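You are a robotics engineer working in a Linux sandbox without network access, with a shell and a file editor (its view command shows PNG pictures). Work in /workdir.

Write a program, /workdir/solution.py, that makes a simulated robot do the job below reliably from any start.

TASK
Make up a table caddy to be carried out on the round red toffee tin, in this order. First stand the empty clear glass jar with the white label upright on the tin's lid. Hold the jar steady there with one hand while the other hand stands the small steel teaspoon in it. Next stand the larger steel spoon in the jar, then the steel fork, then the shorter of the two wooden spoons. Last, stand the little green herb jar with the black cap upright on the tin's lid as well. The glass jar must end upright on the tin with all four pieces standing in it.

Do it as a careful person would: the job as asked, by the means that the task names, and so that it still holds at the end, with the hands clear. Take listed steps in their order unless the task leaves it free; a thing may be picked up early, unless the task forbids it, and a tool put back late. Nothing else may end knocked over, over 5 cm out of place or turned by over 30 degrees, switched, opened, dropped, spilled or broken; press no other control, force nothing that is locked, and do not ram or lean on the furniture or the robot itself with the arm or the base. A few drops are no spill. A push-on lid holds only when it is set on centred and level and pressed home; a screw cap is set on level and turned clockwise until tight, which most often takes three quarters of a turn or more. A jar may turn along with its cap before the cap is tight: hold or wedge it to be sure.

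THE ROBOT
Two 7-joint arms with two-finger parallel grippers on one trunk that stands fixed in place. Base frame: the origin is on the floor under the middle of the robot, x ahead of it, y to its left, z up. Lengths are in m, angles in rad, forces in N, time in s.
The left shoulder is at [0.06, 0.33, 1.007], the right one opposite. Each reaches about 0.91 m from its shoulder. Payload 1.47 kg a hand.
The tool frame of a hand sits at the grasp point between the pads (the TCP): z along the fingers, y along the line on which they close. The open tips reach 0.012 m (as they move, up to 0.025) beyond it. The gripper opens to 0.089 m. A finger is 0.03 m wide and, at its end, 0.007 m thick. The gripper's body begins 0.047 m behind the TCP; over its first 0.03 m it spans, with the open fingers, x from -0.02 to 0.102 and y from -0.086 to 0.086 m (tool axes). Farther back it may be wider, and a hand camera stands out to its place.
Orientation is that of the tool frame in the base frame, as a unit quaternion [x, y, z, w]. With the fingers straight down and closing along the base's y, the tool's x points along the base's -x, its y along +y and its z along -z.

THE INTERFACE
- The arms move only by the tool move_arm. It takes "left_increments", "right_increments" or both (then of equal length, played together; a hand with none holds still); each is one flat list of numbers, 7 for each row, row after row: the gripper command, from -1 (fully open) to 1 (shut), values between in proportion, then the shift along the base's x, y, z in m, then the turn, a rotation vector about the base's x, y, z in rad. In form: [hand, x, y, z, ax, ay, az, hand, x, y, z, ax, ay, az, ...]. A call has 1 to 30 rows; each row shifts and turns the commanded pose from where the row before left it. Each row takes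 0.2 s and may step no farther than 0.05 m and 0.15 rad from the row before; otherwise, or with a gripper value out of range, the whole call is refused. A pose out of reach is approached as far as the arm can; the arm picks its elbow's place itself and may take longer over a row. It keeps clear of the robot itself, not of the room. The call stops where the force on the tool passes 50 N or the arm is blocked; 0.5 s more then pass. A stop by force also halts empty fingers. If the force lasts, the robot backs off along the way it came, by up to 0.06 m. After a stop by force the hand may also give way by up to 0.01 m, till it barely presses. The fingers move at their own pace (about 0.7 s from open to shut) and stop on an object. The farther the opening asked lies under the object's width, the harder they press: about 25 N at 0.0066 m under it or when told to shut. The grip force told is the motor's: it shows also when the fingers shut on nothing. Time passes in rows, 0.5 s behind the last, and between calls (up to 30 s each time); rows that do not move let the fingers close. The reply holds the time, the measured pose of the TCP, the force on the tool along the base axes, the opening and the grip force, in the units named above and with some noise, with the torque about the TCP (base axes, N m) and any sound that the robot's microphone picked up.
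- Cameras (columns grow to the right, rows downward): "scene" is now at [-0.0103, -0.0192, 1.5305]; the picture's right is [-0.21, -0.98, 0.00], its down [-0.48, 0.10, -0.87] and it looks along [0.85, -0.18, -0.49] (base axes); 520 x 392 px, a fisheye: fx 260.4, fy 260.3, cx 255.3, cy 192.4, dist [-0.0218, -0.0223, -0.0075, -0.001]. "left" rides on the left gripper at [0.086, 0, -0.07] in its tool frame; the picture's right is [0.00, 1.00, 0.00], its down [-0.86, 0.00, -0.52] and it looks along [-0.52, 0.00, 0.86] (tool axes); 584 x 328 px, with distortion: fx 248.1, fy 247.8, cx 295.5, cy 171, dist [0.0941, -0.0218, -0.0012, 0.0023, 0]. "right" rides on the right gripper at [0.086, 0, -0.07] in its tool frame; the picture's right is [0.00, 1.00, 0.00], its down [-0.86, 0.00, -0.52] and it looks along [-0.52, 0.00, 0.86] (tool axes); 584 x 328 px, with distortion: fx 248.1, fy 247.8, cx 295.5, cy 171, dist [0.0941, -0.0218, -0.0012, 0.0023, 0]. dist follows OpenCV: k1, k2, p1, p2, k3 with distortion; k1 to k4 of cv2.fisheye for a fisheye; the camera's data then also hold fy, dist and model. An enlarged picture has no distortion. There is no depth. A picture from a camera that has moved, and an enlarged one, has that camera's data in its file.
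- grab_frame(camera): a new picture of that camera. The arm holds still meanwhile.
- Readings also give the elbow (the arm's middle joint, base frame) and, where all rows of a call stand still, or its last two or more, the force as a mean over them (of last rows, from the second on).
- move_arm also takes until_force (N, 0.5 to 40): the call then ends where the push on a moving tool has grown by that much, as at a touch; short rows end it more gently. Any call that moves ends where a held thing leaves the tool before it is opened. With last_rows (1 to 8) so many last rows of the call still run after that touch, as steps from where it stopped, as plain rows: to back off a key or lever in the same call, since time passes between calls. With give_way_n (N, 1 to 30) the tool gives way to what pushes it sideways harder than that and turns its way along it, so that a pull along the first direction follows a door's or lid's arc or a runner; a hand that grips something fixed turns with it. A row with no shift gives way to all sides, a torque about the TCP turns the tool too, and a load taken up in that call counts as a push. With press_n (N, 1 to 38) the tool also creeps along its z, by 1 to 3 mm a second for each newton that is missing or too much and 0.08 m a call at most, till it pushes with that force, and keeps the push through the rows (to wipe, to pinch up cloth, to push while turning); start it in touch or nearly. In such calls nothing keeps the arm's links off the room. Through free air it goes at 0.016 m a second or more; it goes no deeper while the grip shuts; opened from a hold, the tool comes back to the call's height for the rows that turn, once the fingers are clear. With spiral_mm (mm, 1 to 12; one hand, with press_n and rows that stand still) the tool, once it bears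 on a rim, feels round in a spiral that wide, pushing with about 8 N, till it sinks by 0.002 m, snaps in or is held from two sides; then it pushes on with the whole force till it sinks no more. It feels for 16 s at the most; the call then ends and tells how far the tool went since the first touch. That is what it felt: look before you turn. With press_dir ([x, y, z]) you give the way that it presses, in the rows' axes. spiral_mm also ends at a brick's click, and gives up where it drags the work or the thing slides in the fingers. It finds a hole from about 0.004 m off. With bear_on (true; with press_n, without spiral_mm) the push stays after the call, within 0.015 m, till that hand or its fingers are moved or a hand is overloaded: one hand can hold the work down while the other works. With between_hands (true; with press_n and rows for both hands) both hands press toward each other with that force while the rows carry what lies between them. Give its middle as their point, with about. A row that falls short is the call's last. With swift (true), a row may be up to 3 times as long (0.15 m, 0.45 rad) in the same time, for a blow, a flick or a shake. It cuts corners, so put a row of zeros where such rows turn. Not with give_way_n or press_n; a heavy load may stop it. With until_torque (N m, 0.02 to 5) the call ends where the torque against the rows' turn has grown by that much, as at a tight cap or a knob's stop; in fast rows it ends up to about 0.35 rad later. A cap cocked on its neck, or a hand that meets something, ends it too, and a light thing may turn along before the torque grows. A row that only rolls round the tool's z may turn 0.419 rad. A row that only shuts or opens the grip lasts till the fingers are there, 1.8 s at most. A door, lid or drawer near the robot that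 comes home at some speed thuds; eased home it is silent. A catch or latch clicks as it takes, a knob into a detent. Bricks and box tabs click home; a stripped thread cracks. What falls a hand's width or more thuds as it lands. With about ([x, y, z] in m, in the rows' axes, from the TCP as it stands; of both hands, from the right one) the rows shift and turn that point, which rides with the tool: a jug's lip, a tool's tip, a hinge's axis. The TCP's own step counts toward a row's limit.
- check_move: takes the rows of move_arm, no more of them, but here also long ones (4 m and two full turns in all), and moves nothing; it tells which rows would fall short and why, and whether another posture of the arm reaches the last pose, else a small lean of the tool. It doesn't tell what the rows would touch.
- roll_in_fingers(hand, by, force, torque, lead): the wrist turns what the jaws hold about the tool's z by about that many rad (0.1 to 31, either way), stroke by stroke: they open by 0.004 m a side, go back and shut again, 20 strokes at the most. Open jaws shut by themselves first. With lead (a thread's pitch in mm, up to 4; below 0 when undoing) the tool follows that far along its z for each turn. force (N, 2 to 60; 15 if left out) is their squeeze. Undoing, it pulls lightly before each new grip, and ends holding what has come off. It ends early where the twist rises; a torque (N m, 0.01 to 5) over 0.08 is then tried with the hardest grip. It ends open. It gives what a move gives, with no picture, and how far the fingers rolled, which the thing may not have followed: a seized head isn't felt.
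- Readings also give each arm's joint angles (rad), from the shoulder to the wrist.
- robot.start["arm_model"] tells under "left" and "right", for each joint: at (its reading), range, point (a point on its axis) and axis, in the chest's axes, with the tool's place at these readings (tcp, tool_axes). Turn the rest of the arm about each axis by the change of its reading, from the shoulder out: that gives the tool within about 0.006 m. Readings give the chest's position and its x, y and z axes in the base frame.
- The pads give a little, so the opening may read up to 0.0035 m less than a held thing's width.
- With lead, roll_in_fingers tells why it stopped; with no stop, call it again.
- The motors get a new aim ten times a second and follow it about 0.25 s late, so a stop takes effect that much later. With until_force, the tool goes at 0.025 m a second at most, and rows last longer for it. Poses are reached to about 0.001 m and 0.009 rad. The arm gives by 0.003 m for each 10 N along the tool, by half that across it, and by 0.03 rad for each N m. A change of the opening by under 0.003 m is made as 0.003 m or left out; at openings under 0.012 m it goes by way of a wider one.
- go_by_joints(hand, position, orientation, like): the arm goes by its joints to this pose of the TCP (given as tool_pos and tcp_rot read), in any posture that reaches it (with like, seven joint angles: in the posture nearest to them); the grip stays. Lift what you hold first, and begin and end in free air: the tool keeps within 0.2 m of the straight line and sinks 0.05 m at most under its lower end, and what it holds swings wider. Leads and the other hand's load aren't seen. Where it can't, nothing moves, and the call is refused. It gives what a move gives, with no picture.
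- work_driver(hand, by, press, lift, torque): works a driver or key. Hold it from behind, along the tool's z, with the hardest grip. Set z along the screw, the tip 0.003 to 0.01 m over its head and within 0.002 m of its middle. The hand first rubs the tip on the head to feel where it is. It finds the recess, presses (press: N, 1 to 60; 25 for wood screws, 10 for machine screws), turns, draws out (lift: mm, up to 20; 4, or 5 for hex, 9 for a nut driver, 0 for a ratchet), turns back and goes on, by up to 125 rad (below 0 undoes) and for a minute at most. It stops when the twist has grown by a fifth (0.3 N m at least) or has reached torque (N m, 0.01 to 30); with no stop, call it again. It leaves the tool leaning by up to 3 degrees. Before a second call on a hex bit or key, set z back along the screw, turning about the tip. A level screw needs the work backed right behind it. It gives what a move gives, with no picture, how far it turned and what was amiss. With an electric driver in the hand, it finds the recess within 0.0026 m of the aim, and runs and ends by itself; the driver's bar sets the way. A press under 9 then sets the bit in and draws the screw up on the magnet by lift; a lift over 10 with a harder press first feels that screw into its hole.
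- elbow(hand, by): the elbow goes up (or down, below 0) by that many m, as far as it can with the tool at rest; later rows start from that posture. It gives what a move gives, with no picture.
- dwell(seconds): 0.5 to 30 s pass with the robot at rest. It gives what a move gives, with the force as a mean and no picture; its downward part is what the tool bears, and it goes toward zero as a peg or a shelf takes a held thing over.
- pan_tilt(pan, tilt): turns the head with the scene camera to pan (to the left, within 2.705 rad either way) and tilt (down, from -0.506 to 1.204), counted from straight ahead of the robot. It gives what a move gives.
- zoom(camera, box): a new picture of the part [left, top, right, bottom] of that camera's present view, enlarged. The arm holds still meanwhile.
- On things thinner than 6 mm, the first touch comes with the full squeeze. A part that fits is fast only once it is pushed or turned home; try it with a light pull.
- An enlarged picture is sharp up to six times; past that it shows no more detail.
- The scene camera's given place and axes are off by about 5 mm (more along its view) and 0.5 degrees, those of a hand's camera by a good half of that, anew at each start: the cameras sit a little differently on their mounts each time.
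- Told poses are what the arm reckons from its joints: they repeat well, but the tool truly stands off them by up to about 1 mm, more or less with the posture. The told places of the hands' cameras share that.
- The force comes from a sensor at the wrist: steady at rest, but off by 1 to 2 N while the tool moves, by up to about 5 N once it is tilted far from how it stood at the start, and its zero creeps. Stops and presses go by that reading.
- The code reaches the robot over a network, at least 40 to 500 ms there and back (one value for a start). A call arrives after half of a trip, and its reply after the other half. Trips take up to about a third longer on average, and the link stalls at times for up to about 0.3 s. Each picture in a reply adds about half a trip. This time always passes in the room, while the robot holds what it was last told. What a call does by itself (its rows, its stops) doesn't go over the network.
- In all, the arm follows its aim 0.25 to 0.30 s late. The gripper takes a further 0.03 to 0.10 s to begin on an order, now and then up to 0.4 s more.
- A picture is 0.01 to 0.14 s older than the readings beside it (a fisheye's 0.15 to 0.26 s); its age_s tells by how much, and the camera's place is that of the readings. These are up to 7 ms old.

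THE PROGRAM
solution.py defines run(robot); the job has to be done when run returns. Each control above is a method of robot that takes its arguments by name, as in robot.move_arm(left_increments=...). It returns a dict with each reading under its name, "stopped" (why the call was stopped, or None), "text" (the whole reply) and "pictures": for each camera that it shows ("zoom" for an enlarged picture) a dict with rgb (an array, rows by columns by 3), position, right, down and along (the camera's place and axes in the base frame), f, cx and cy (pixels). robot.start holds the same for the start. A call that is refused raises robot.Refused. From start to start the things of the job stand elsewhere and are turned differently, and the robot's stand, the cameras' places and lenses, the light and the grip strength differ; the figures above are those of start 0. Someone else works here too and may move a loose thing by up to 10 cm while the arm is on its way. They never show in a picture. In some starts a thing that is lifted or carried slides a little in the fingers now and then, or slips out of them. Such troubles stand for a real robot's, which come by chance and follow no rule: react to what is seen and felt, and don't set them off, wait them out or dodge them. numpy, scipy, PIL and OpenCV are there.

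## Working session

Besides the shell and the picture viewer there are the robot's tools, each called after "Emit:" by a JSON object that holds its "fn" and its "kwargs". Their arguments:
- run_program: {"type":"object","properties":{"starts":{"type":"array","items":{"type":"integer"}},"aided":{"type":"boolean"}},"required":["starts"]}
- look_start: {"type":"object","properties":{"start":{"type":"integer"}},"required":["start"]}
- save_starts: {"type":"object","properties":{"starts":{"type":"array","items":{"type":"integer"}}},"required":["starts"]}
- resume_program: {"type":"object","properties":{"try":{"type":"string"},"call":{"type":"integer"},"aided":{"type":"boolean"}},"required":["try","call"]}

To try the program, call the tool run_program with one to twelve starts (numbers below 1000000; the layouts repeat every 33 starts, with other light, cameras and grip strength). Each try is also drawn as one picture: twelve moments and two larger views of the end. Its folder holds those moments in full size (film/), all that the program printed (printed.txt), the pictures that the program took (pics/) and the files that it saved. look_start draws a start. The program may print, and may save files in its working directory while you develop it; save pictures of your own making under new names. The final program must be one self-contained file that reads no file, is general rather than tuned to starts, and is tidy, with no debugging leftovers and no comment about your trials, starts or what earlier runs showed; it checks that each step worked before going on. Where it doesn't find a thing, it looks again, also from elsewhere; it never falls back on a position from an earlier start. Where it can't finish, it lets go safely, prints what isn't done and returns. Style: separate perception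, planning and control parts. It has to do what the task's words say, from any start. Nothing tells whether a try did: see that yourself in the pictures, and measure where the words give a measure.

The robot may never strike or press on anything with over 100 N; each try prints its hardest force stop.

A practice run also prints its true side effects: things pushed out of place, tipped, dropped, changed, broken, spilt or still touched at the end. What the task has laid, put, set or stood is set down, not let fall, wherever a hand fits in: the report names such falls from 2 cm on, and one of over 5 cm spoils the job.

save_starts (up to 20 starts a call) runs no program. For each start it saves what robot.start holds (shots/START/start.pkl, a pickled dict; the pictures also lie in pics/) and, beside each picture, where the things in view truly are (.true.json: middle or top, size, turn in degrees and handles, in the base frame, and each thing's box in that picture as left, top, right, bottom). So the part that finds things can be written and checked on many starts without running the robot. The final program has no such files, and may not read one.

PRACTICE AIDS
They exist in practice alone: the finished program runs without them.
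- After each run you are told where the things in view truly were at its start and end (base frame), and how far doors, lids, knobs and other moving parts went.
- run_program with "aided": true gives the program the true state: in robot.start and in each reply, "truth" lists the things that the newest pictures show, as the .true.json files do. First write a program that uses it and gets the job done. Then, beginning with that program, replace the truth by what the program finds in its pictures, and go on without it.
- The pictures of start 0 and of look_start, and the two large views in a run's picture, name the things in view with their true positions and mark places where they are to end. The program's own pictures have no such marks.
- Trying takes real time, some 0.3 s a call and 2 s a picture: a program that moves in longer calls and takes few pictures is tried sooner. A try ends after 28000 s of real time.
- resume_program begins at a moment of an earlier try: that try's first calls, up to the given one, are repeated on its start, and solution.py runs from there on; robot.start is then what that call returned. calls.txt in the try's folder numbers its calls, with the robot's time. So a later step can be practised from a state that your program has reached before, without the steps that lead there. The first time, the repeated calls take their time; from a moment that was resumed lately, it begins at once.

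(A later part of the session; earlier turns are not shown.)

```bash
cd /workdir; cat src/b_see.py
```

```text
# ======================================================================================
# Perception: pictures and their layers
# ======================================================================================


def smooth(image, sigma):
    return cv2.GaussianBlur(image, (0, 0), sigma)


def ramp(values, low, high):
    return np.clip((values - low) / (high - low), 0.0, 1.0)


class View:
    """An enlarged, and so undistorted, picture with its camera."""

    def __init__(self, picture):
        self.place = np.array(picture["position"], float)
        self.axes = Rotation.from_matrix([picture["right"], picture["down"], picture["along"]]).as_matrix()
        self.focal, self.centre = picture["f"], np.array([picture["cx"], picture["cy"]], np.float32)
        self.scale = self.focal / (self.place[2] - WORKTOP)       # about so many pixels to a metre
        self.rgb = np.ascontiguousarray(picture["rgb"], np.uint8)
        self.colour = np.log(smooth(self.rgb.astype(np.float32), 0.7) + 8)
        pixels = self.colour[::4, ::4].reshape(-1, 3)
        lit = pixels[pixels.mean(1) > np.median(pixels.mean(1))]
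        self.white = np.median(lit[np.ptp(lit, axis=1) <= np.median(np.ptp(lit, axis=1))], axis=0)
        self.colour -= self.white
        self.box = self.earlier = None      # of a view from the head: its part of the whole, and one to compare with
        self.visible = np.ones(self.rgb.shape[:2], np.float32)
        self.drawings, self.layers = {}, {}

    def to_camera(self, points):
        return ((points - self.place) @ self.axes.T).astype(np.float32)

    def project(self, points):
        seen = self.to_camera(points)
        return seen[..., :2] * (self.focal / np.maximum(seen[..., 2:], 0.01)) + self.centre

    def shows(self, point, margin=0.0):
        half = np.array(self.visible.shape[::-1]) / 2
        return bool(np.all(np.abs(self.project(point) - half) < half + margin * self.scale))

    def without(self, *hulls, margin=0.002):
        """The same view, with what lies within the outline of each set of points left out of account."""
        view = copy(self)
        view.visible, view.layers = self.visible.copy(), {}
        for hull in hulls:
            if self.to_camera(hull)[:, 2].min() > 0.01:
                outline = cv2.convexHull(np.round(self.project(hull)).astype(np.int32))
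                cv2.fillConvexPoly(view.visible, outline, 0.0)
                cv2.polylines(view.visible, [outline], True, 0.0, max(5, int(2 * margin * self.scale)))
        return view

    def against(self, earlier):
        """The same view, to be compared with another earlier one."""
        view = copy(self)
        view.earlier, view.drawings, view.layers = earlier, {}, {}
        return view

    def drawn(self, draw):
        """What a function draws from the picture."""
        if draw not in self.drawings:
            self.drawings[draw] = draw(self)
        return self.drawings[draw]

    def layer(self, draw, blur):
        """The same where it is visible, blurred by a length, with the visibility as a last channel."""
        if (draw, blur) not in self.layers:
            layer = np.dstack([self.drawn(draw), np.ones_like(self.visible)]).astype(np.float32)
            self.layers[draw, blur] = smooth(layer * self.visible[..., None], max(blur * self.scale, 0.3))
        return self.layers[draw, blur]


def structure(view):
    """The direction of edges as a doubled angle, in which a step up counts like a step down, and their strength."""
    across, down = (cv2.Scharr(view.colour, -1, *order) / 32 for order in ((1, 0), (0, 1)))
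    parts = down ** 2 - across ** 2, -2 * across * down, down ** 2 + across ** 2
    return smooth(np.dstack([part.mean(2) for part in parts]), 0.8)


def edges(view, least=0.06):
    tensor = view.drawn(structure)
    return tensor[..., :2] / (tensor[..., 2:] + least ** 2)


def faint_edges(view):
    return edges(view, 0.025)


def busy(view):
    strength = view.drawn(structure)[..., 2]
    return strength / (strength + 0.1 ** 2)


def red(view):
    r, g, b = cv2.split(view.colour)
    return ramp(r - np.maximum(g, b), 0.1, 1.0) * ramp(g - b, 0.6, 0.3)


def green(view):
    r, g, b = cv2.split(view.colour)
    return ramp(g - b, 0.15, 0.45) * ramp(g - r, -0.2, -0.05)


def tan(view):
    r, g, b = cv2.split(view.colour)
    return ramp(r - b, 0.15, 0.45) * ramp(r - g, 0.6, 0.45) * ramp(r - g, 0.02, 0.1)


def coloured(view):
    return ramp(np.ptp(view.colour, axis=2), 0.15, 0.45)


def brightness(view):
    return view.colour.mean(2)


def dark(view):
    return ramp(view.colour.max(2), -0.4, -0.9)


def tinted(view):
    """Glass gives what lies behind it a slight cast of green."""
    tint = smooth(view.colour @ np.float32([-0.35, 1.0, -0.65]), 1.5)
    return ramp(tint, -0.03, 0.07) * (1 - view.drawn(coloured))


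def surface(view):
    """The picture without the things that are narrower than two fingers."""
    window = min(int(0.03 * view.scale), 60) * 2 + 1
    return np.log(cv2.medianBlur(view.rgb, window).astype(np.float32) + 8) - view.white


def odd(view):
    """How far a pixel's colour is from that of the surface round it."""
    change = view.colour - view.drawn(surface)
    return ramp(np.abs(change).max(2) + np.ptp(change, axis=2), 0.12, 0.6)


def off_worktop(view):
    """The worktop is light and grey, unlike the hob and what stands at the back."""
    base = view.drawn(surface)
    return np.maximum(ramp(np.ptp(base, axis=2), 0.15, 0.35), ramp(base.mean(2), -0.7, -1.0))


def changed(view):
    """Where the picture differs from the earlier one by more than grain and soft shadows."""
    now, then = (np.log(smooth(each.rgb.astype(np.float32), 1.0) + 25) for each in (view, view.earlier))
    change = now - then
    change -= np.median(change[::4, ::4], axis=(0, 1))
    return ramp(np.abs(change).max(2), 0.06, 0.2)


def cluttered(view):
    """Where there is something other than worktop, and has been from the start."""
    return view.drawn(off_worktop) * ramp(smooth(view.drawn(changed), 0.004 * view.scale), 0.25, 0.1)


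def in_sight(view):
    return np.ones_like(view.visible)


# ======================================================================================
# Perception: how the things look
# ======================================================================================


def resampled(line, count, measure=None):
    """Points at even steps along a line, by its own length or by that of its picture."""
    run = np.r_[0.0, np.cumsum(np.linalg.norm(np.diff(line if measure is None else measure, axis=0), axis=1))]
    return np.column_stack([np.interp(np.linspace(0.0, run[-1], count), run, part) for part in line.T])


def segments(*lines):
    """The steps of lines, each as its two ends."""
    return np.concatenate([np.stack([line[:-1], line[1:]], 1) for line in lines])


@lru_cache(maxsize=None)
def cutlery_parts(kind, count):
    def lines(span, points, share=1.0, margin=0.0):
        along = np.linspace(*span, count // points)
        half, height = kind.profile(along)
        return segments(*(np.stack([kind.length / 2 - along, side * (share * half + margin), height], -1) for side in (-1, 1)))

    end = kind.length
    head, handle = ((0.0, kind.neck), (kind.neck, end))[::-1 if kind.wooden else 1]
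    return {"handle": lines(handle, 4, 0.4), "handle edge": lines(handle, 4), "by the handle": lines(handle, 5, 1, 0.007),
            "head": lines(head, 5, 0.6), "head edge": lines(head, 4), "by the head": lines(head, 5, 1, 0.006),
            "neck": lines((kind.neck, kind.neck + 0.035), 10, 0.7), "tail": lines((end - 0.04, end - 0.005), 10, 0.7),
            "foot": lines((0.002, 0.016), 10, 0.6), "past the foot": lines((-0.03, -0.005), 10, 0, 0.003),
            "end": lines((end - 0.016, end - 0.002), 10, 0.6), "past the end": lines((end + 0.005, end + 0.03), 10, 0, 0.003),
            "body": lines((0.0, end), 4, 0.4), "round": lines((0.0, end), 4, 1, 0.016)}


@lru_cache(maxsize=None)
def vessel_parts(shape, count):
    def ring(height, share):
        return segments(shape.wall(height, np.linspace(0.0, 2 * np.pi, count)) * [share, share, 1.0])

    return {"rim": ring(shape.height, 0.99), "band": ring(shape.height, 0.9), "band edge": ring(shape.height, 0.79),
            "top": ring(shape.height, 0.66), "foot": ring(0.003, 0.95)}


def parts_of(view, thing, count):
    """The lines, on and round a thing, along which it is looked for, with about so many steps round it."""
    if isinstance(thing, Piece):
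        return {name: thing.to_base(part) for name, part in cutlery_parts(thing.kind, count).items()}
    wall = thing.hull(48)
    pixels = view.project(wall)
    corners = cv2.convexHull(pixels, returnPoints=False)[:, 0]
    corners = np.r_[corners, corners[0]]
    outline = resampled(wall[corners], count, pixels[corners])
    outward = np.cross(np.gradient(outline, axis=0), outline - view.place)
    outward /= np.maximum(np.linalg.norm(outward, axis=1, keepdims=True), 1e-12)
    axis = thing.on_axis(np.linspace(0.05, 0.6, 5) * thing.shape.height)
    beside = np.cross(thing.axes[:, 2], axis[2] - view.place)
    beside *= thing.shape.radius / max(np.linalg.norm(beside), 1e-9)
    return {**{name: thing.to_base(part) for name, part in vessel_parts(thing.shape, count).items()},
            **{name: segments(outline + out * outward)
               for name, out in (("inside", -0.007), ("outline", 0.0), ("just outside", 0.003), ("outside", 0.008))},
            "body": segments(*(axis + share * beside for share in (-0.75, -0.25, 0.25, 0.75)))}


# A cue is a part, a layer, a weight, and the layer's level there that speaks neither for nor against
# the thing. Where it names several parts, the weakest of them counts.
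SPOON_CUES = (("handle edge", faint_edges, 5, 0.59), ("head edge", faint_edges, 6, 0.34), ("head", busy, 19, 0.65),
              ("head edge, neck, tail", faint_edges, 20, 0.29), ("by the handle", odd, -4, 0.12),
              ("by the handle", faint_edges, -10, 0.18), ("past the end", busy, -16, 0.13),
              ("past the foot", busy, -4, 0.13), ("round", busy, -18, 0.13), ("round", faint_edges, -12, 0.06))
CUES = {
    TIN: (("band", red, 12, 0.5), ("top", red, -6, 0.3), ("band edge", edges, 4, 0.3), ("outline", edges, 4, 0.3)),
    GLASS: (("outline", faint_edges, 12, 0.4), ("just outside", faint_edges, -8, 0.1), ("rim", faint_edges, 7, 0.3),
            ("foot", faint_edges, 3, 0.1), ("inside", tinted, 4, 0.5), ("outside", tinted, -4, 0.4)),
    HERB: (("body", green, 8, 0.3), ("outside", green, -10, 0.1), ("top", dark, 4, 0.7), ("top", green, -4, 0.1),
           ("outline", edges, 8, 0.3), ("just outside", edges, -4, 0.1), ("rim", edges, 3, 0.2)),
    SALT: (("body", tan, 8, 0.5), ("outside", tan, -8, 0.2), ("top", tan, -6, 0.2), ("outline", edges, 10, 0.3),
           ("rim", edges, 6, 0.4)),
    TEASPOON: SPOON_CUES,
    SPOON: SPOON_CUES,
    FORK: (("handle edge", faint_edges, 3, 0.7), ("head edge", faint_edges, 12, 0.58), ("tail", odd, 13, 0.84),
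           ("head edge, neck, tail", faint_edges, 14, 0.57), ("foot", faint_edges, 7, 0.7), ("end", faint_edges, 6, 0.7),
           ("by the handle", odd, -7, 0.11), ("by the head", odd, -7, 0.07), ("past the end", odd, -10, 0.2),
           ("past the foot", odd, -9, 0.24), ("round", busy, -6, 0.1)),
    WOODEN_SPOON: (("handle edge", edges, 8, 0.3), ("head edge", edges, 8, 0.3), ("head", tan, 12, 0.5),
                   ("handle", tan, 12, 0.5), ("by the handle", tan, -12, 0.2), ("by the head", tan, -12, 0.2))}
NEWCOMER_CUES = {
    Vessel: (("inside", changed, 9, 0.25), ("just outside", changed, -6, 0.3), ("outside", changed, -3, 0.3)),
    Piece: (("handle", changed, 10, 0.55), ("head", changed, 14, 0.65))}


def cues_for(view, thing):
    """From a hand, which looks down, a lying piece should be in full sight; that says less for one
    that may be anywhere. The head knows the worktop and the bare lid from the start: it sees what
    is new, and where there is no room to lie."""
    cues = CUES[thing.what]
    if view.box is None:
        return cues + (("body", in_sight, 3 if thing.is_new else 8, 0.0),) if isinstance(thing, Piece) else cues
    is_new = bool(thing.spot[2] == LID) or isinstance(thing, Piece) and thing.is_new
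    return cues + NEWCOMER_CUES[type(thing)] * is_new + (("body", cluttered, -25, 0.0),) * thing.fallen


# ======================================================================================
# Perception: finding the things
# ======================================================================================


def sampled(view, layer, points):
    """A layer's values at rows of points."""
    pixels = view.project(points)
    return cv2.remap(view.layer(layer, 0.001), pixels[..., 0], pixels[..., 1], cv2.INTER_LINEAR)[..., 0]


def means_along(view, steps, layer, shifts, blur):
    """A layer's mean along the steps of a line (for edges: of those that run its way), and how much
    of the line is visible, for each shift of it."""
    ends, moves = view.to_camera(steps), (shifts @ view.axes.T).astype(np.float32)
    points = ends.mean(1)
    zoom = np.float32(view.focal) / np.maximum(points[:, 2] + moves[:, 2:], 0.01)
    columns, rows = ((points[:, i] + moves[:, i:i + 1]) * zoom + view.centre[i] for i in (0, 1))
    samples = cv2.remap(view.layer(layer, blur), columns, rows, cv2.INTER_LINEAR)
    factors = np.zeros((*samples.shape[1:], 2), np.float32)
    factors[:, 0, 0] = factors[:, -1, 1] = 1.0
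    if samples.shape[2] == 3:
        run = np.diff(ends[..., :2] / np.maximum(ends[..., 2:], 0.01), axis=1)[:, 0]
        angle = 2 * np.arctan2(run[:, 1], run[:, 0])
        factors[:, 0, 0], factors[:, 1, 0] = np.cos(angle), np.sin(angle)
    return (samples.reshape(len(shifts), -1) @ factors.reshape(-1, 2)).T / len(steps)


def ratings(view, things, shifts, blur, count):
    """How much the picture speaks for each thing at each shift of it. What is hidden counts for nothing."""
    table = np.zeros((len(things), len(shifts)))
    for row, thing in zip(table, things):
        parts = parts_of(view, thing, count)
        for names, layer, weight, level in cues_for(view, thing):
            means = [means_along(view, parts[name], layer, shifts, blur) for name in names.split(", ")]
            row += weight * np.min([mean - level * visible for mean, visible in means], axis=0)
    return table


@lru_cache(maxsize=None)
def level_grid(reach, step):
    offsets = np.arange(-round(reach / step), round(reach / step) + 1) * step
    return np.array([(x, y, 0.0) for x in offsets for y in offsets])


class Fit(NamedTuple):
    rating: float
    thing: object


def best_of(fits):
    return max(fits, key=lambda fit: fit.rating, default=Fit(-np.inf, None))


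def best_in(table, things, shifts):
    which, shift = np.unravel_index(table.argmax(), table.shape)
    return Fit(float(table[which, shift]), shifted(things[which], shifts[shift]))


def refined(view, thing, reach=0.008, turning=True):
    """The best fit near a thing's place and yaw."""
    turns = np.linspace(-1.0, 1.0, 7) if thing.period and turning else np.zeros(1)
    swing = 0.1 if isinstance(thing, Piece) else 0.25
    for step, blur, share in ((0.002, 0.0012, 1.0), (0.001, 0.0006, 0.4), (0.0004, 0.0006, 0.15)):
        turned, shifts = [replace(thing, yaw=thing.yaw + turn) for turn in swing * share * turns], level_grid(reach, step)
        fit = best_in(ratings(view, turned, shifts, blur, 120), turned, shifts)
        thing, reach = fit.thing, 2 * step
    return fit


def telling(views, point, margin):
    """The views to judge a place by: the head's, and of the hands' the one from most nearly over it."""
    views = [view for view in views if view.shows(point, margin)]
    from_hands = sorted((view for view in views if view.box is None), key=lambda view: apart(view.place, point))
    return [view for view in views if view.box is not None] + from_hands[:1]


def confirmed(views, thing):
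    """A thing's rating summed over the views, each of which may be off by a little, at its place in the best one."""
    fits = [refined(view, thing) for view in telling(views, thing.spot, 0.05)]
    return Fit(sum(fit.rating for fit in fits), best_of(fits).thing or thing)


def best_around(table, size):
    """For each entry of a table of turns by shifts, the best in a neighbourhood of this size."""
    side = round(table.shape[1] ** 0.5)
    return maximum_filter(table.reshape(-1, side, side), size, mode=("wrap", "nearest", "nearest")).reshape(table.shape)


def peaks(table, things, shifts):
    """The fits of a table of turns by shifts that are better than their neighbours there, best first."""
    which, shift = np.nonzero(table == best_around(table, (3, 5, 5)))
    for i in np.argsort(-table[which, shift])[:60]:
        yield Fit(float(table[which[i], shift[i]]), shifted(things[which[i]], shifts[shift[i]]))


def clashes(thing, others, share=0.15):
    """Whether more than a share of a thing would have to be where another one is."""
    points = thing.inner_points()
    return any(np.mean(clearances(points, other.posts()) < 0.002) > share for other in others)


def sightings(views, example, anchors, others=()):
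    """The best fits of a thing, turned any way, in the squares round the anchors and apart from the others."""
    step, count = (0.1, 12) if isinstance(example, Piece) else (0.26, 6)
    shifts, rough = level_grid(0.06, 0.006), []
    for anchor in anchors:
        things = [replace(example, spot=anchor, yaw=yaw) for yaw in np.arange(0.0, max(example.period - step / 2, 0.01), step)]
        tables = [ratings(view, things, shifts, 0.002, 30) for view in telling(views, anchor, 0.03)]
        if tables:
            table = sum(0.7 * best_around(table, (1, 3, 3)) + 0.3 * table for table in tables)
            rough += islice((fit for fit in peaks(table, things, shifts) if not clashes(fit.thing, others, 0.25)), count // 2)
    fits = [confirmed(views, fit.thing) for fit in sorted(rough, key=lambda fit: -fit.rating)[:count]]
    return [fit for fit in fits if not clashes(fit.thing, others)]


def squares(xs, ys):
    return [np.array([x, y, WORKTOP]) for x in xs for y in ys]


FRONT = squares((0.38, 0.5, 0.62), np.arange(-0.36, 0.4, 0.12))
ANYWHERE = squares((0.38, 0.5, 0.62, 0.74), np.arange(-0.48, 0.5, 0.12))
LEAST_RATING = {TIN: 4.0, SALT: 4.2, HERB: 5.5, GLASS: 1.8, TEASPOON: 3.0, SPOON: 8.0, FORK: 6.0, WOODEN_SPOON: 16.0}
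LEAST_IN_ONE_VIEW, LEAST_FROM_ABOVE = 1.0, 3.2


def hulls(things):
    return [part for thing in things for part in thing.convex_parts()]


def level_with(others, spot):
    """What stands lower than a spot neither hides it nor is in the way."""
    return [thing for thing in others if thing.spot[2] >= spot[2]]


def leaving_out(views, others, spot):
    return [view.without(*hulls(level_with(others, spot))) for view in views]


def search(views, example, anchors, others):
    """The fits of a thing in what the others leave of the pictures."""
    return sightings(leaving_out(views, others, anchors[0]), example, anchors, level_with(others, anchors[0]))


def on_lid(others):
    """The square of the tin's lid, if the tin is among these things."""
    return [[at_height(thing.spot, LID)] for thing in others if thing.what is TIN]


def is_clear(fit):
    return fit.thing is not None and fit.rating >= LEAST_RATING[fit.thing.what]


def likeliest(fits, tried):
    """The best of the fits. Sightings like those that have been tried in vain count for less."""
    def is_like(thing, other):
        return agree(thing, other, 0.015) and (isinstance(thing, Vessel) or abs(nearest_angle(thing.yaw - other.yaw, 0.0)) < 0.2)

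    return max(fits, key=lambda fit: (is_clear(fit), fit.rating - 3.0 * sum(is_like(fit.thing, other) for other in tried)),
               default=best_of([]))


def best_piece(views, kind, last, areas, others, tried):
    """The best fit of a piece in the areas or where it last lay, within the head's field of view."""
    fits = [fit for anchors in areas for fit in search(views, last or Piece(kind, np.zeros(3), 0.0), anchors, others)
            if any(view.box is not None and view.shows(fit.thing.spot, -0.04) for view in views)]
    if last and not clashes(last, level_with(others, last.spot)):
        fits.append(confirmed(leaving_out(views, others, last.spot), replace(last, is_new=False)))
    return likeliest(fits, tried)


def find_pieces(views, last, areas, others, tried):
    """The best fit of each kind of piece. The one that is least open to mistake is taken first and
    left out of the pictures, so that no piece passes for two."""
    def look_for(kind):
        return best_piece(views, kind, last[kind], areas[kind], others + taken, tried)

    found, taken = {}, []
    fits = {kind: look_for(kind) for kind in areas}
    while fits:
        kind = max(fits, key=lambda kind: (kind.wooden, fits[kind].rating))
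        fit = fits.pop(kind)
        if fit.thing and clashes(fit.thing, level_with(taken, fit.thing.spot)):
            fits[kind] = look_for(kind)
        else:
            found[kind] = fit
            taken += [fit.thing] * is_clear(fit)
    return found


def find_rim(view):
    """Where, along most of the worktop's depth, the light worktop gives way to the dark hob."""
    ys = np.arange(-0.37, -0.11, 0.002)
    levels = np.median(sampled(view, brightness, np.reshape(squares(np.arange(0.45, 0.75, 0.005), ys), (-1, len(ys), 3))), axis=0)
    steps = np.convolve(levels, np.repeat([1.0, -1.0], 10), "valid")
    return Rim(np.array([0.6, ys[steps.argmax() + 10] - 0.001, WORKTOP]))


def has_moved(view, thing):
    """Whether a vessel, which may be partly hidden, shows more clearly somewhere near than where it was."""
    nearby = best_of(sightings([view], thing, [thing.spot + corner for corner in level_grid(0.06, 0.06)[::2]]))
    return nearby.rating > max(refined(view, thing, 0.004).rating + 0.5, 1.0) and not agree(nearby.thing, thing, 0.008)


# ======================================================================================
# Perception: a piece in the fingers or in the jar
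# ======================================================================================


def change_ratings(view, kind, spines):
    """How well what has changed in the picture matches a piece, for each of some middle lines (foot first)."""
    def level(points):
        return sampled(view, changed, points).mean(1)

    shares = np.linspace(0.03, 0.97, 24)
    knots = np.linspace(0.0, 1.0, spines.shape[1])
    line = np.array([np.interp(shares, knots, row) for row in np.eye(len(knots))]).T @ spines
    upward = (spines[:, -1:] - spines[:, :1]) / kind.length
    aside = np.cross(upward, line - view.place)
    aside *= (kind.profile(shares * kind.length)[0][:, None] + 0.007) / np.linalg.norm(aside, axis=2, keepdims=True)
    end = upward * np.array([0.003, 0.006, 0.009, 0.012])[:, None]
    return (level(line) - (level(line + aside) + level(line - aside)) / 2
            + 0.3 * (level(spines[:, :1] + end) - level(spines[:, :1] - end)))


def fit_held(view, pose, kind, spine):
    """A held piece's middle line in the tool frame, from the change that it makes in a picture.
    It may have slid along itself, and swung about the pinch."""
    hand = hand_points(0.01)
    view = view.without(pose.to_base(hand[hand[:, 2] < PALM]))
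    pinch = np.array([np.interp(0.0, spine[:, 0], part) for part in spine.T])
    upward = (spine[-1] - spine[0]) / kind.length
    best = np.zeros(2)
    for slide, swing in ((0.08, 1.5), (0.004, 0.05)):
        tries = best + np.array(list(product(np.linspace(-slide, slide, 41), np.linspace(-swing, swing, 101))))
        turns = Rotation.from_rotvec(tries[:, 1:] * [0.0, 1.0, 0.0]).as_matrix()
        spines = pinch + (spine - pinch + tries[:, :1, None] * upward) @ turns.swapaxes(1, 2)
        table = change_ratings(view, kind, pose.to_base(spines))
        choice = np.argmax(table - np.abs(tries) @ [1.5, 0.1])
        best = tries[choice]
    return Fit(float(table[choice]), spines[choice])


def newly_in_jar(view, kind, glass):
    """How much the picture's change looks like a piece that leans from the jar's floor out of its mouth."""
    offsets = level_grid(0.03, 0.006)
    offsets = offsets[np.linalg.norm(offsets, axis=1) < 0.034]
    feet, mouths = (np.array(ends) for ends in zip(*product(glass.on_axis(0.005) + offsets, glass.on_axis(GLASS.height) + offsets)))
    upward = (mouths - feet) / np.linalg.norm(mouths - feet, axis=1, keepdims=True)
    return float(change_ratings(view, kind, np.stack([feet, feet + kind.length * upward], 1)).max())
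```

```bash
cd /workdir/dev; cat /tmp/s2.py; echo ------; cat /tmp/h1.py; echo ------; cat /tmp/h3.py; echo -----; cat replay.py; cat logger.py; ls ../runs | tail -30
```

```text
import sys; sys.path.insert(0,'/workdir/dev')
from lg import *
import os
NM=['teaspoon','spoon','fork','short wooden spoon']; n=0; moved=0; checks=0
for d in sorted(glob.glob('/workdir/runs/01[0-9]*')):
    rn=os.path.basename(d)
    try: L=log(rn)
    except Exception: continue
    for i,e in enumerate(L):
        F=fn(e)
        if 'take' in F and 'pick_up_piece' in F and e['call']=='move_arm' and 'set_opening' in F: n+=1
        if e.get('stopped') and 'left the tool' in e['stopped'] and ('stand_piece' in F or 'put_back' in F):
            h='left' if 'left_increments' in e['args'] else 'right'
            before={t['name']:t for x in L[:i] for t in x.get('truth',[]) if 'centre' in t}; after={}
            for x in L[i+1:i+14]:
                if 'scan' in fn(x) or 'survey' in fn(x): after.update({t['name']:t for t in x.get('truth',[]) if 'centre' in t})
            tin=np.array(before['tin of toffees']['centre']); ch=[(k[:3],(np.array(after[k]['centre'])-tin*[1,1,0]).round(2).tolist()) for k in NM if k in after and k in before and np.linalg.norm(np.array(after[k]['centre'])-before[k]['centre'])>0.02]
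            P=np.array(e[h+'_tool_pos'])-tin*[1,1,0]
            print(rn[:3]+rn[9:],e['n'],[f for f in F if f not in('f','call','send','run_rows','move','go')][0][:9],h[0],P.round(2).tolist(),pose(e,h).split('|')[1].split(')')[0],'->',ch)
print(n,'pinches')
------
import sys; sys.path.insert(0,'/workdir/dev')
from replay import *
import pickle
def job(run,stop):
    m=module(run); r=Replay(run,stop); C=m.Caddy(r); f0=m.fit_held; out=[]
    def fh(view,pose,kind,spine):
        f=f0(view,pose,kind,spine); T=[t for t in r.L[r.n].get('truth',[]) if t['name']==kind.name and 'centre' in t]
        B=pose.to_base(f.thing); B0=pose.to_base(spine)
        print(run,r.n,kind.name[:5],'%.2f'%f.rating,'mid fit',B[4].round(3),'plan',B0[4].round(3),'true',T and T[0]['centre'],'foot',B[0].round(3),flush=True)
        out.append(dict(run=run,n=r.n,kind=kind.name,rgb=view.rgb,then=view.earlier.rgb,place=view.place,axes=view.axes,f=view.focal,c=view.centre,pose=(pose.point,pose.azimuth,pose.lean),spine=spine,fit=f.thing,T=T,gap=r.L[r.n-1].get('right_finger_gap'),glass=C.things[m.GLASS].spot)); return f
    m.fit_held=fh
    try: C.make()
    except End: pass
    pickle.dump(out,open(f'/tmp/held_{run}.pkl','wb'))
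job(sys.argv[1],int(sys.argv[2]) if len(sys.argv)>2 else None)
------
import sys,pickle,glob,time; sys.path.insert(0,'/workdir/dev')
from data import *
KK={k.name:k for k in KINDS}
for f in sorted(glob.glob('/tmp/held_*.pkl')):
    for o in pickle.load(open(f,'rb')):
        mk=lambda rgb:View(dict(position=o['place'],right=o['axes'][0],down=o['axes'][1],along=o['axes'][2],f=o['f'],cx=o['c'][0],cy=o['c'][1],rgb=rgb))
        v=mk(o['rgb']); v.earlier=mk(o['then']); P=Pose(*o['pose']); t0=time.time(); g=fit_held(v,P,KK[o['kind']],o['spine'])
        print(o['run'],o['n'],o['kind'][:3],'%.2f'%g.rating,'err',((P.to_base(g.thing)[4]-o['T'][0]['centre'])*1e3).round(),'old',((P.to_base(o['fit'])[4]-o['T'][0]['centre'])*1e3).round(),'hang %.3f'%np.linalg.norm(g.thing[0,:2]),'%.1fs'%(time.time()-t0))
-----
"""replay a logged run through a program: python3 replay.py RUN [own|cur] -> import and use"""
import sys,glob,importlib.util,json,pickle,numpy as np
from common import *
from lg import log,shots,fn
class End(Exception): pass
class Replay:
    class Refused(Exception): pass
    def __init__(s,run,stop=None,hook=None):
        s.L=log(run); s.P={e['n']:p for e,p,l in shots(run)}; s.n=0; s.stop=stop; s.hook=hook
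        s.start=dict(s.L[0]); k=int(run.split('start')[1])
        if 'arm_model' not in s.start: s.start['arm_model']=start(k if k<36 else k%33)['arm_model']
    def __getattr__(s,name):
        def f(**k):
            s.n+=1
            if s.n>=len(s.L) or (s.stop and s.n>s.stop): raise End()
            e=dict(s.L[s.n])
            if e['call']!=name: raise End(f'diverged at {s.n}: {name} vs {e["call"]}')
            e['pictures']={e['pics'][0]:load(s.P[s.n])} if e['pics'] else {}
            if s.hook: s.hook(s.n)
            return e
        return f
def module(run=None):
    path=glob.glob(f'/workdir/runs/{run}*')[0]+'/solution.py' if run else '/workdir/dev/sol.py'
    spec=importlib.util.spec_from_file_location('prog',path); m=importlib.util.module_from_spec(spec); sys.modules['prog']=m; spec.loader.exec_module(m); return m
def tx(t): return 'None' if t is None else '%s(%.3f %.3f %.2f|%.0f%s)'%(t.what.name,*t.spot,np.degrees(t.yaw)%360,' F' if t.fallen and hasattr(t,'shape') else '')
def play(run,stop=None,own=True,verbose=True,m=None):
    m=m or module(run if own else None); r=Replay(run,stop); C=m.Caddy(r)
    if verbose:
        s0=m.search
        def search(*a,**k):
            f=s0(*a,**k); print('   n',r.n,'search',tx(f.thing),'%.1f'%f.rating); return f
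        m.search=search
    try: C.make()
    except End as e: print('end',r.n,e)
    return m,C,r
if __name__=='__main__':
    play(sys.argv[1],int(sys.argv[2]) if len(sys.argv)>2 else None)


class _Logged:
    def __init__(s,robot):
        s._r=robot; s.start=robot.start; s.Refused=robot.Refused; s._f=open('log.jsonl','w'); s._n=0; s._put('start',{},robot.start)
    def _put(s,name,k,r):
        import json,sys,time
        f=sys._getframe(2); st=[]
        while f: st.append(f.f_code.co_name+':'+str(f.f_lineno)); f=f.f_back
        d={a:b for a,b in r.items() if a not in('pictures','text')}
        d.update(n=s._n,call=name,args={a:(len(b)//7 if a.endswith('increments') else b) for a,b in k.items()},stack=st,pics=list(r.get('pictures',{})),heard=[l for l in r.get('text','').split('\n') if 'heard' in l],cpu=time.process_time())
        s._f.write(json.dumps(d,default=lambda o:o.tolist())+'\n'); s._f.flush(); s._n+=1
    def __getattr__(s,name):
        def f(**k):
            r=getattr(s._r,name)(**k); s._put(name,k,r); return r
        return f
_run=run
def run(robot): _run(_Logged(robot))
014_start13
014_start70
015_start11
015_start13
015_start19
015_start72
016_start11
016_start19
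016_start3
016_start72
017_start100
017_start101
017_start104
017_start106
017_start107
017_start108
018_start100
018_start108
018_start113
018_start115
018_start117
018_start120
018_start121
018_start123
019_start113
019_start115
019_start124
019_start126
019_start130
019_start132
```

```bash
cd /workdir/dev; python3 /tmp/s2.py; ls /tmp/held_*; (for r in 019_start115 019_start124 019_start130; do python3 /tmp/h1.py $r; done > /tmp/ha.txt 2>&1 &) ; for r in 019_start132 019_start126 019_start113; do python3 /tmp/h1.py $r; done > /tmp/hb.txt 2>&1; sleep 20; cat /tmp/ha.txt /tmp/hb.txt | grep mid
```

```text
01011 48 measure_h r [0.08, -0.15, 1.12] -180 -0 -> [('tea', [0.19, -0.25, 0.92])]
01019 67 pick_up_p r [0.06, -0.17, 1.02] -178 -0 -> []
0123 98 pick_up_p r [0.11, -0.18, 0.99] -179  0 -> []
01511 190 pick_up_p l [0.01, 0.3, 1.04]   89  0 -> []
01511 228 measure_h l [-0.01, 0.11, 1.27]  -98 78 -> [('for', [-0.25, -0.07, 0.0])]
01519 73 pick_up_p r [0.03, -0.17, 1.03]  179  8 -> []
01619 75 pick_up_p r [0.03, -0.17, 1.02]  178  8 -> []
01619 134 pick_up_p r [0.03, -0.17, 0.99] -168  0 -> [('tea', [0.08, -0.19, 0.92])]
01672 75 stand_pie r [-0.01, -0.04, 1.24]   64 69 -> [('tea', [0.02, -0.04, 1.0])]
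017104 124 pick_up_p r [0.07, -0.16, 1.01]  179 -0 -> []
017104 175 pick_up_p l [-0.01, 0.29, 1.02]   91  0 -> []
018113 75 pick_up_p r [0.08, -0.15, 0.98]  178 -0 -> []
018113 147 fetch_tea r [0.02, -0.14, 1.09]   77 28 -> [('tea', [-0.0, -0.21, 0.92])]
018113 227 lower_int r [0.04, 0.04, 1.23]   62 81 -> [('tea', [0.02, 0.02, 1.05])]
019113 79 lower_int r [0.02, 0.03, 1.24]   62 75 -> [('tea', [0.16, 0.08, 0.92])]
019113 128 pick_up_p l [-0.03, 0.24, 1.02]  -86 -0 -> []
019124 75 pick_up_p r [0.08, -0.15, 1.01]  180  0 -> []
019124 106 fetch_tea r [0.02, -0.18, 1.03]  142 -0 -> [('tea', [0.1, -0.2, 0.92])]
019124 138 pick_up_p r [0.05, -0.17, 0.98]  142 -0 -> []
019126 116 stand_pie l [-0.01, 0.09, 1.26]  -60 70 -> [('spo', [0.12, 0.02, 0.92])]
142 pinches
/tmp/held_018_start100.pkl
/tmp/held_018_start113.pkl
/tmp/held_018_start117.pkl
Still running in the background as job /tmp/bash_jobs.1000/e8bdee5bc717 (pid 9346).
```

```bash
cd /workdir/dev; sleep 45; cat /tmp/ha.txt /tmp/hb.txt | grep mid; python3 /tmp/h3.py | head -40; python3 lg.py 019_start132 68 84; python3 lg.py 019_start132 100 122
```

```text
019_start115 153 teasp 0.49 mid fit [0.499 0.06  1.218] plan [0.5   0.064 1.211] true [0.506, 0.065, 1.213] foot [0.485 0.035 1.154]
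019_start115 177 spoon 0.90 mid fit [0.505 0.025 1.232] plan [0.506 0.024 1.235] true [0.506, 0.021, 1.232] foot [0.494 0.047 1.141]
019_start115 199 fork 0.88 mid fit [0.507 0.022 1.237] plan [0.507 0.022 1.238] true [0.506, 0.02, 1.236] foot [0.495 0.045 1.142]
019_start115 222 short 1.03 mid fit [0.501 0.022 1.256] plan [0.503 0.02  1.262] true [0.502, 0.021, 1.259] foot [0.484 0.055 1.138]
019_start124 170 teasp 0.85 mid fit [0.453 0.009 1.207] plan [0.455 0.012 1.211] true [0.45, 0.011, 1.214] foot [ 0.443 -0.01   1.14 ]
019_start124 196 spoon 0.77 mid fit [ 0.459 -0.028  1.244] plan [ 0.458 -0.027  1.235] true [0.459, -0.03, 1.235] foot [ 0.445 -0.003  1.153]
019_start124 218 fork 0.82 mid fit [ 0.46  -0.03   1.242] plan [ 0.459 -0.029  1.238] true [0.46, -0.032, 1.238] foot [ 0.448 -0.008  1.147]
019_start124 239 short 0.92 mid fit [ 0.474 -0.025  1.259] plan [ 0.475 -0.027  1.262] true [0.473, -0.023, 1.26] foot [0.457 0.008 1.142]
019_start130 61 teasp 0.80 mid fit [0.504 0.014 1.22 ] plan [0.504 0.013 1.211] true [0.505, 0.015, 1.212] foot [ 0.494 -0.005  1.154]
019_start130 86 spoon 0.95 mid fit [ 0.508 -0.027  1.241] plan [ 0.508 -0.026  1.235] true [0.508, -0.029, 1.235] foot [ 0.496 -0.003  1.15 ]
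019_start130 108 fork 0.97 mid fit [ 0.518 -0.025  1.232] plan [ 0.518 -0.025  1.238] true [0.519, -0.026, 1.236] foot [ 0.507 -0.005  1.138]
019_start130 131 short 1.04 mid fit [ 0.52  -0.03   1.257] plan [ 0.521 -0.031  1.262] true [0.521, -0.031, 1.26] foot [ 0.505 -0.     1.139]
019_start132 77 teasp 0.76 mid fit [ 0.551 -0.04   1.207] plan [ 0.552 -0.038  1.211] true [0.555, -0.036, 1.211] foot [ 0.542 -0.058  1.139]
019_start132 101 spoon 0.98 mid fit [ 0.558 -0.079  1.242] plan [ 0.558 -0.079  1.235] true [0.56, -0.081, 1.233] foot [ 0.544 -0.053  1.152]
019_start132 123 fork 1.00 mid fit [ 0.559 -0.069  1.236] plan [ 0.559 -0.07   1.238] true [0.56, -0.072, 1.236] foot [ 0.546 -0.045  1.142]
019_start132 144 short 1.18 mid fit [ 0.562 -0.074  1.254] plan [ 0.563 -0.076  1.262] true [0.563, -0.075, 1.259] foot [ 0.545 -0.044  1.136]
019_start126 94 teasp 0.75 mid fit [ 0.511 -0.06   1.198] plan [ 0.513 -0.057  1.211] true [0.512, -0.058, 1.201] foot [ 0.503 -0.076  1.13 ]
019_start113 78 teasp 0.80 mid fit [0.453 0.014 1.212] plan [0.453 0.013 1.211] true [0.456, 0.016, 1.207] foot [ 4.450e-01 -1.000e-03  1.144e+00]
019_start113 146 spoon 0.84 mid fit [ 0.457 -0.03   1.245] plan [ 0.456 -0.027  1.235] true [0.457, -0.031, 1.235] foot [ 0.445 -0.007  1.154]
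019_start113 167 fork 1.03 mid fit [ 0.453 -0.023  1.24 ] plan [ 0.453 -0.023  1.238] true [0.453, -0.024, 1.237] foot [0.439 0.003 1.147]
019_start113 213 short 0.95 mid fit [ 0.455 -0.027  1.26 ] plan [ 0.456 -0.029  1.262] true [0.453, -0.021, 1.26] foot [0.437 0.007 1.143]
018_start100 78 tea 0.66 err [-1. -1.  4.] old [-1. -1.  4.] hang 0.101 0.1s
018_start100 161 tea 0.81 err [-1.  1. 10.] old [-1.  1. 10.] hang 0.101 0.1s
018_start100 184 spo 0.83 err [ 2.  2. -3.] old [ 2.  2. -4.] hang 0.143 0.1s
018_start100 206 for 0.74 err [  2.   0. -12.] old [  2.   0. -12.] hang 0.150 0.1s
018_start100 227 sho 1.00 err [-1. -2.  1.] old [-1. -2.  1.] hang 0.162 0.1s
018_start113 105 tea 0.62 err [-1. -0. 10.] old [-1. -0.  9.] hang 0.102 0.1s
018_start113 180 tea 0.76 err [-4. -7. -3.] old [-4. -7. -2.] hang 0.106 0.1s
018_start113 222 tea 0.61 err [-0.  2.  6.] old [0. 3. 6.] hang 0.106 0.1s
018_start117 62 tea 0.84 err [-2. -1. 10.] old [-2. -1. 10.] hang 0.112 0.1s
018_start117 86 spo 0.77 err [ 2. -1. -2.] old [-22.  44. -23.] hang 0.081 0.1s
018_start117 115 spo 0.76 err [-2.  2.  1.] old [-2.  2.  1.] hang 0.134 0.1s
018_start117 137 for 0.84 err [-1. -0. -4.] old [-1. -0. -3.] hang 0.139 0.1s
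018_start117 160 sho 0.97 err [-0. -1. -0.] old [-0. -1. -0.] hang 0.162 0.1s
019_start113 78 tea 0.80 err [-3. -2.  5.] old [-3. -2.  5.] hang 0.115 0.1s
019_start113 146 spo 0.84 err [ 0.  1. 10.] old [ 0.  1. 10.] hang 0.125 0.1s
019_start113 167 for 1.03 err [-0.  1.  3.] old [-0.  1.  3.] hang 0.136 0.1s
019_start113 213 sho 0.95 err [ 2. -6. -0.] old [ 2. -6. -0.] hang 0.163 0.1s
019_start115 153 tea 0.49 err [-7. -5.  5.] old [-7. -5.  5.] hang 0.109 0.1s
019_start115 177 spo 0.90 err [-1.  4. -0.] old [-1.  4. -0.] hang 0.139 0.1s
019_start115 199 for 0.88 err [1. 2. 1.] old [1. 2. 1.] hang 0.139 0.1s
019_start115 222 sho 1.03 err [-1.  1. -3.] old [-1.  1. -3.] hang 0.167 0.1s
019_start124 170 tea 0.85 err [ 3. -2. -7.] old [ 3. -2. -7.] hang 0.118 0.1s
019_start124 196 spo 0.77 err [-0.  2.  9.] old [-0.  2.  9.] hang 0.127 0.1s
019_start124 218 for 0.82 err [-0.  2.  4.] old [-0.  2.  4.] hang 0.134 0.1s
019_start124 239 sho 0.92 err [ 1. -2. -1.] old [ 1. -2. -1.] hang 0.163 0.1s
019_start126 94 tea 0.75 err [-1. -2. -3.] old [-1. -2. -3.] hang 0.130 0.1s
019_start130 61 tea 0.80 err [-1. -1.  8.] old [-1. -1.  8.] hang 0.107 0.1s
019_start130 86 spo 0.95 err [0. 2. 6.] old [0. 2. 6.] hang 0.130 0.1s
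019_start130 108 for 0.97 err [-1.  1. -4.] old [-1.  1. -4.] hang 0.143 0.1s
019_start130 131 sho 1.04 err [-1.  1. -3.] old [-1.  1. -3.] hang 0.165 0.1s
019_start132 77 tea 0.76 err [-4. -4. -4.] old [-4. -4. -4.] hang 0.121 0.1s
019_start132 101 spo 0.98 err [-2.  2.  9.] old [-2.  2.  9.] hang 0.129 0.1s
019_start132 123 for 1.00 err [-1.  3. -0.] old [-1.  3. -0.] hang 0.140 0.1s
019_start132 144 sho 1.18 err [-1.  1. -5.] old [-1.  1. -5.] hang 0.168 0.1s
68 move_a set_openi<take t184 L(0.546 -0.050 1.035| -88 85) g83.2 F[0, 0, -1]
69 move_a set_openi<hover_ove t186 R(0.331 -0.419 1.149|  -0 17) g29.6 F[0, 0, 0]
70 move_a go<hover_ove t192 R(0.614 -0.228 1.116| 179  0) g29.6 F[0, 0, 0]
71 move_a go<creep t196 R(0.613 -0.227 1.024| 179 -0) g29.6 F[0, 1, 0]
72 zoom zoom<hand_view
73 move_a feel<pick_up_p t201 R(0.613 -0.230 0.935| 180  0) g29.6 F[0, 1, 1] STOP stopped in row 6 (right hand
74 move_a set_openi<take t204 R(0.612 -0.230 0.936| 180  0) g8.8 F[1, 2, 2]
75 move_a go<pick_up_p t205 R(0.612 -0.230 1.024| 180  0) g8.8 F[0, 1, 0]
76 move_a go<fetch_tea t212 R(0.552 -0.042 1.259|  62 76) g8.8 F[0, 0, 0]
77 zoom zoom<close_up
78 move_a go<lower_int t213 R(0.551 -0.045 1.245|  62 76) g8.8 F[0, 0, 0]
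79 move_a feel<lower_int t220 R(0.545 -0.058 1.111|  62 77) g8.8 F[0, 1, 1] STOP stopped in row 9 (right hand
80 move_a set_openi<let_go t221 R(0.546 -0.058 1.112|  62 77) g26.9 F[0, 1, 2]
81 move_a park<clear_han t222 R(0.522 -0.103 1.129|  62 77) g26.9 F[0, 0, 0]
82 move_a park<clear_han t226 R(0.330 -0.420 1.150|  -0 17) g26.9 F[0, 1, 0]
83 move_a set_openi<let_go t228 L(0.546 -0.050 1.035| -88 85) g88.8 F[0, 0, -1]
100 move_a go<stand_pie t273 L(0.557 -0.076 1.279| -62 77) g11.5 F[0, 0, -1]
101 zoom zoom<close_up
102 move_a go<lower_int t275 L(0.552 -0.072 1.252| -62 80) g11.5 F[0, 0, -1]
103 move_a feel<lower_int t281 L(0.546 -0.059 1.130| -62 79) g11.5 F[0, 0, -1] STOP stopped in row 8 (left hand)
104 move_a set_openi<let_go t282 L(0.548 -0.059 1.130| -62 79) g29.2 F[0, 0, 0]
105 move_a park<clear_han t284 L(0.522 -0.015 1.151| -62 80) g29.2 F[0, 0, 0]
106 move_a park<clear_han t288 L(0.330 0.421 1.150|   0 17) g29.2 F[1, 0, 0]
107 go_by_ park<clear_han t293 L(0.330 0.420 1.150|   0 17) g29.2 F[0, 0, 0]
108 zoom zoom<close_up
109 zoom zoom<close_up
110 zoom zoom<close_up
111 move_a set_openi<go_over t296 L(0.330 0.420 1.150|   0 17) g88.8 F[0, 0, 0]
112 move_a go<go_over t299 L(0.534 0.150 1.166|   0 31) g88.8 F[0, 0, 0]
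113 zoom zoom<hand_view
114 move_a set_openi<hover_ove t307 L(0.534 0.150 1.165|   0 31) g29.6 F[0, 0, 0]
115 move_a go<hover_ove t310 L(0.574 0.190 1.116|  90  0) g29.6 F[0, 0, 0]
116 move_a go<creep t315 L(0.573 0.189 1.022|  90  0) g29.6 F[0, 0, 0]
117 zoom zoom<hand_view
118 move_a feel<pick_up_p t321 L(0.572 0.191 0.935|  90 -0) g29.6 F[1, 0, 1] STOP stopped in row 6 (left hand)
119 move_a set_openi<take t322 L(0.571 0.191 0.935|  90 -0) g10.5 F[1, 0, 0]
120 move_a go<pick_up_p t324 L(0.573 0.191 1.024|  90 -0) g10.5 F[0, 0, -1]
121 move_a go<stand_pie t330 L(0.527 0.013 1.260| -60 72) g10.5 F[0, 0, -1]
```

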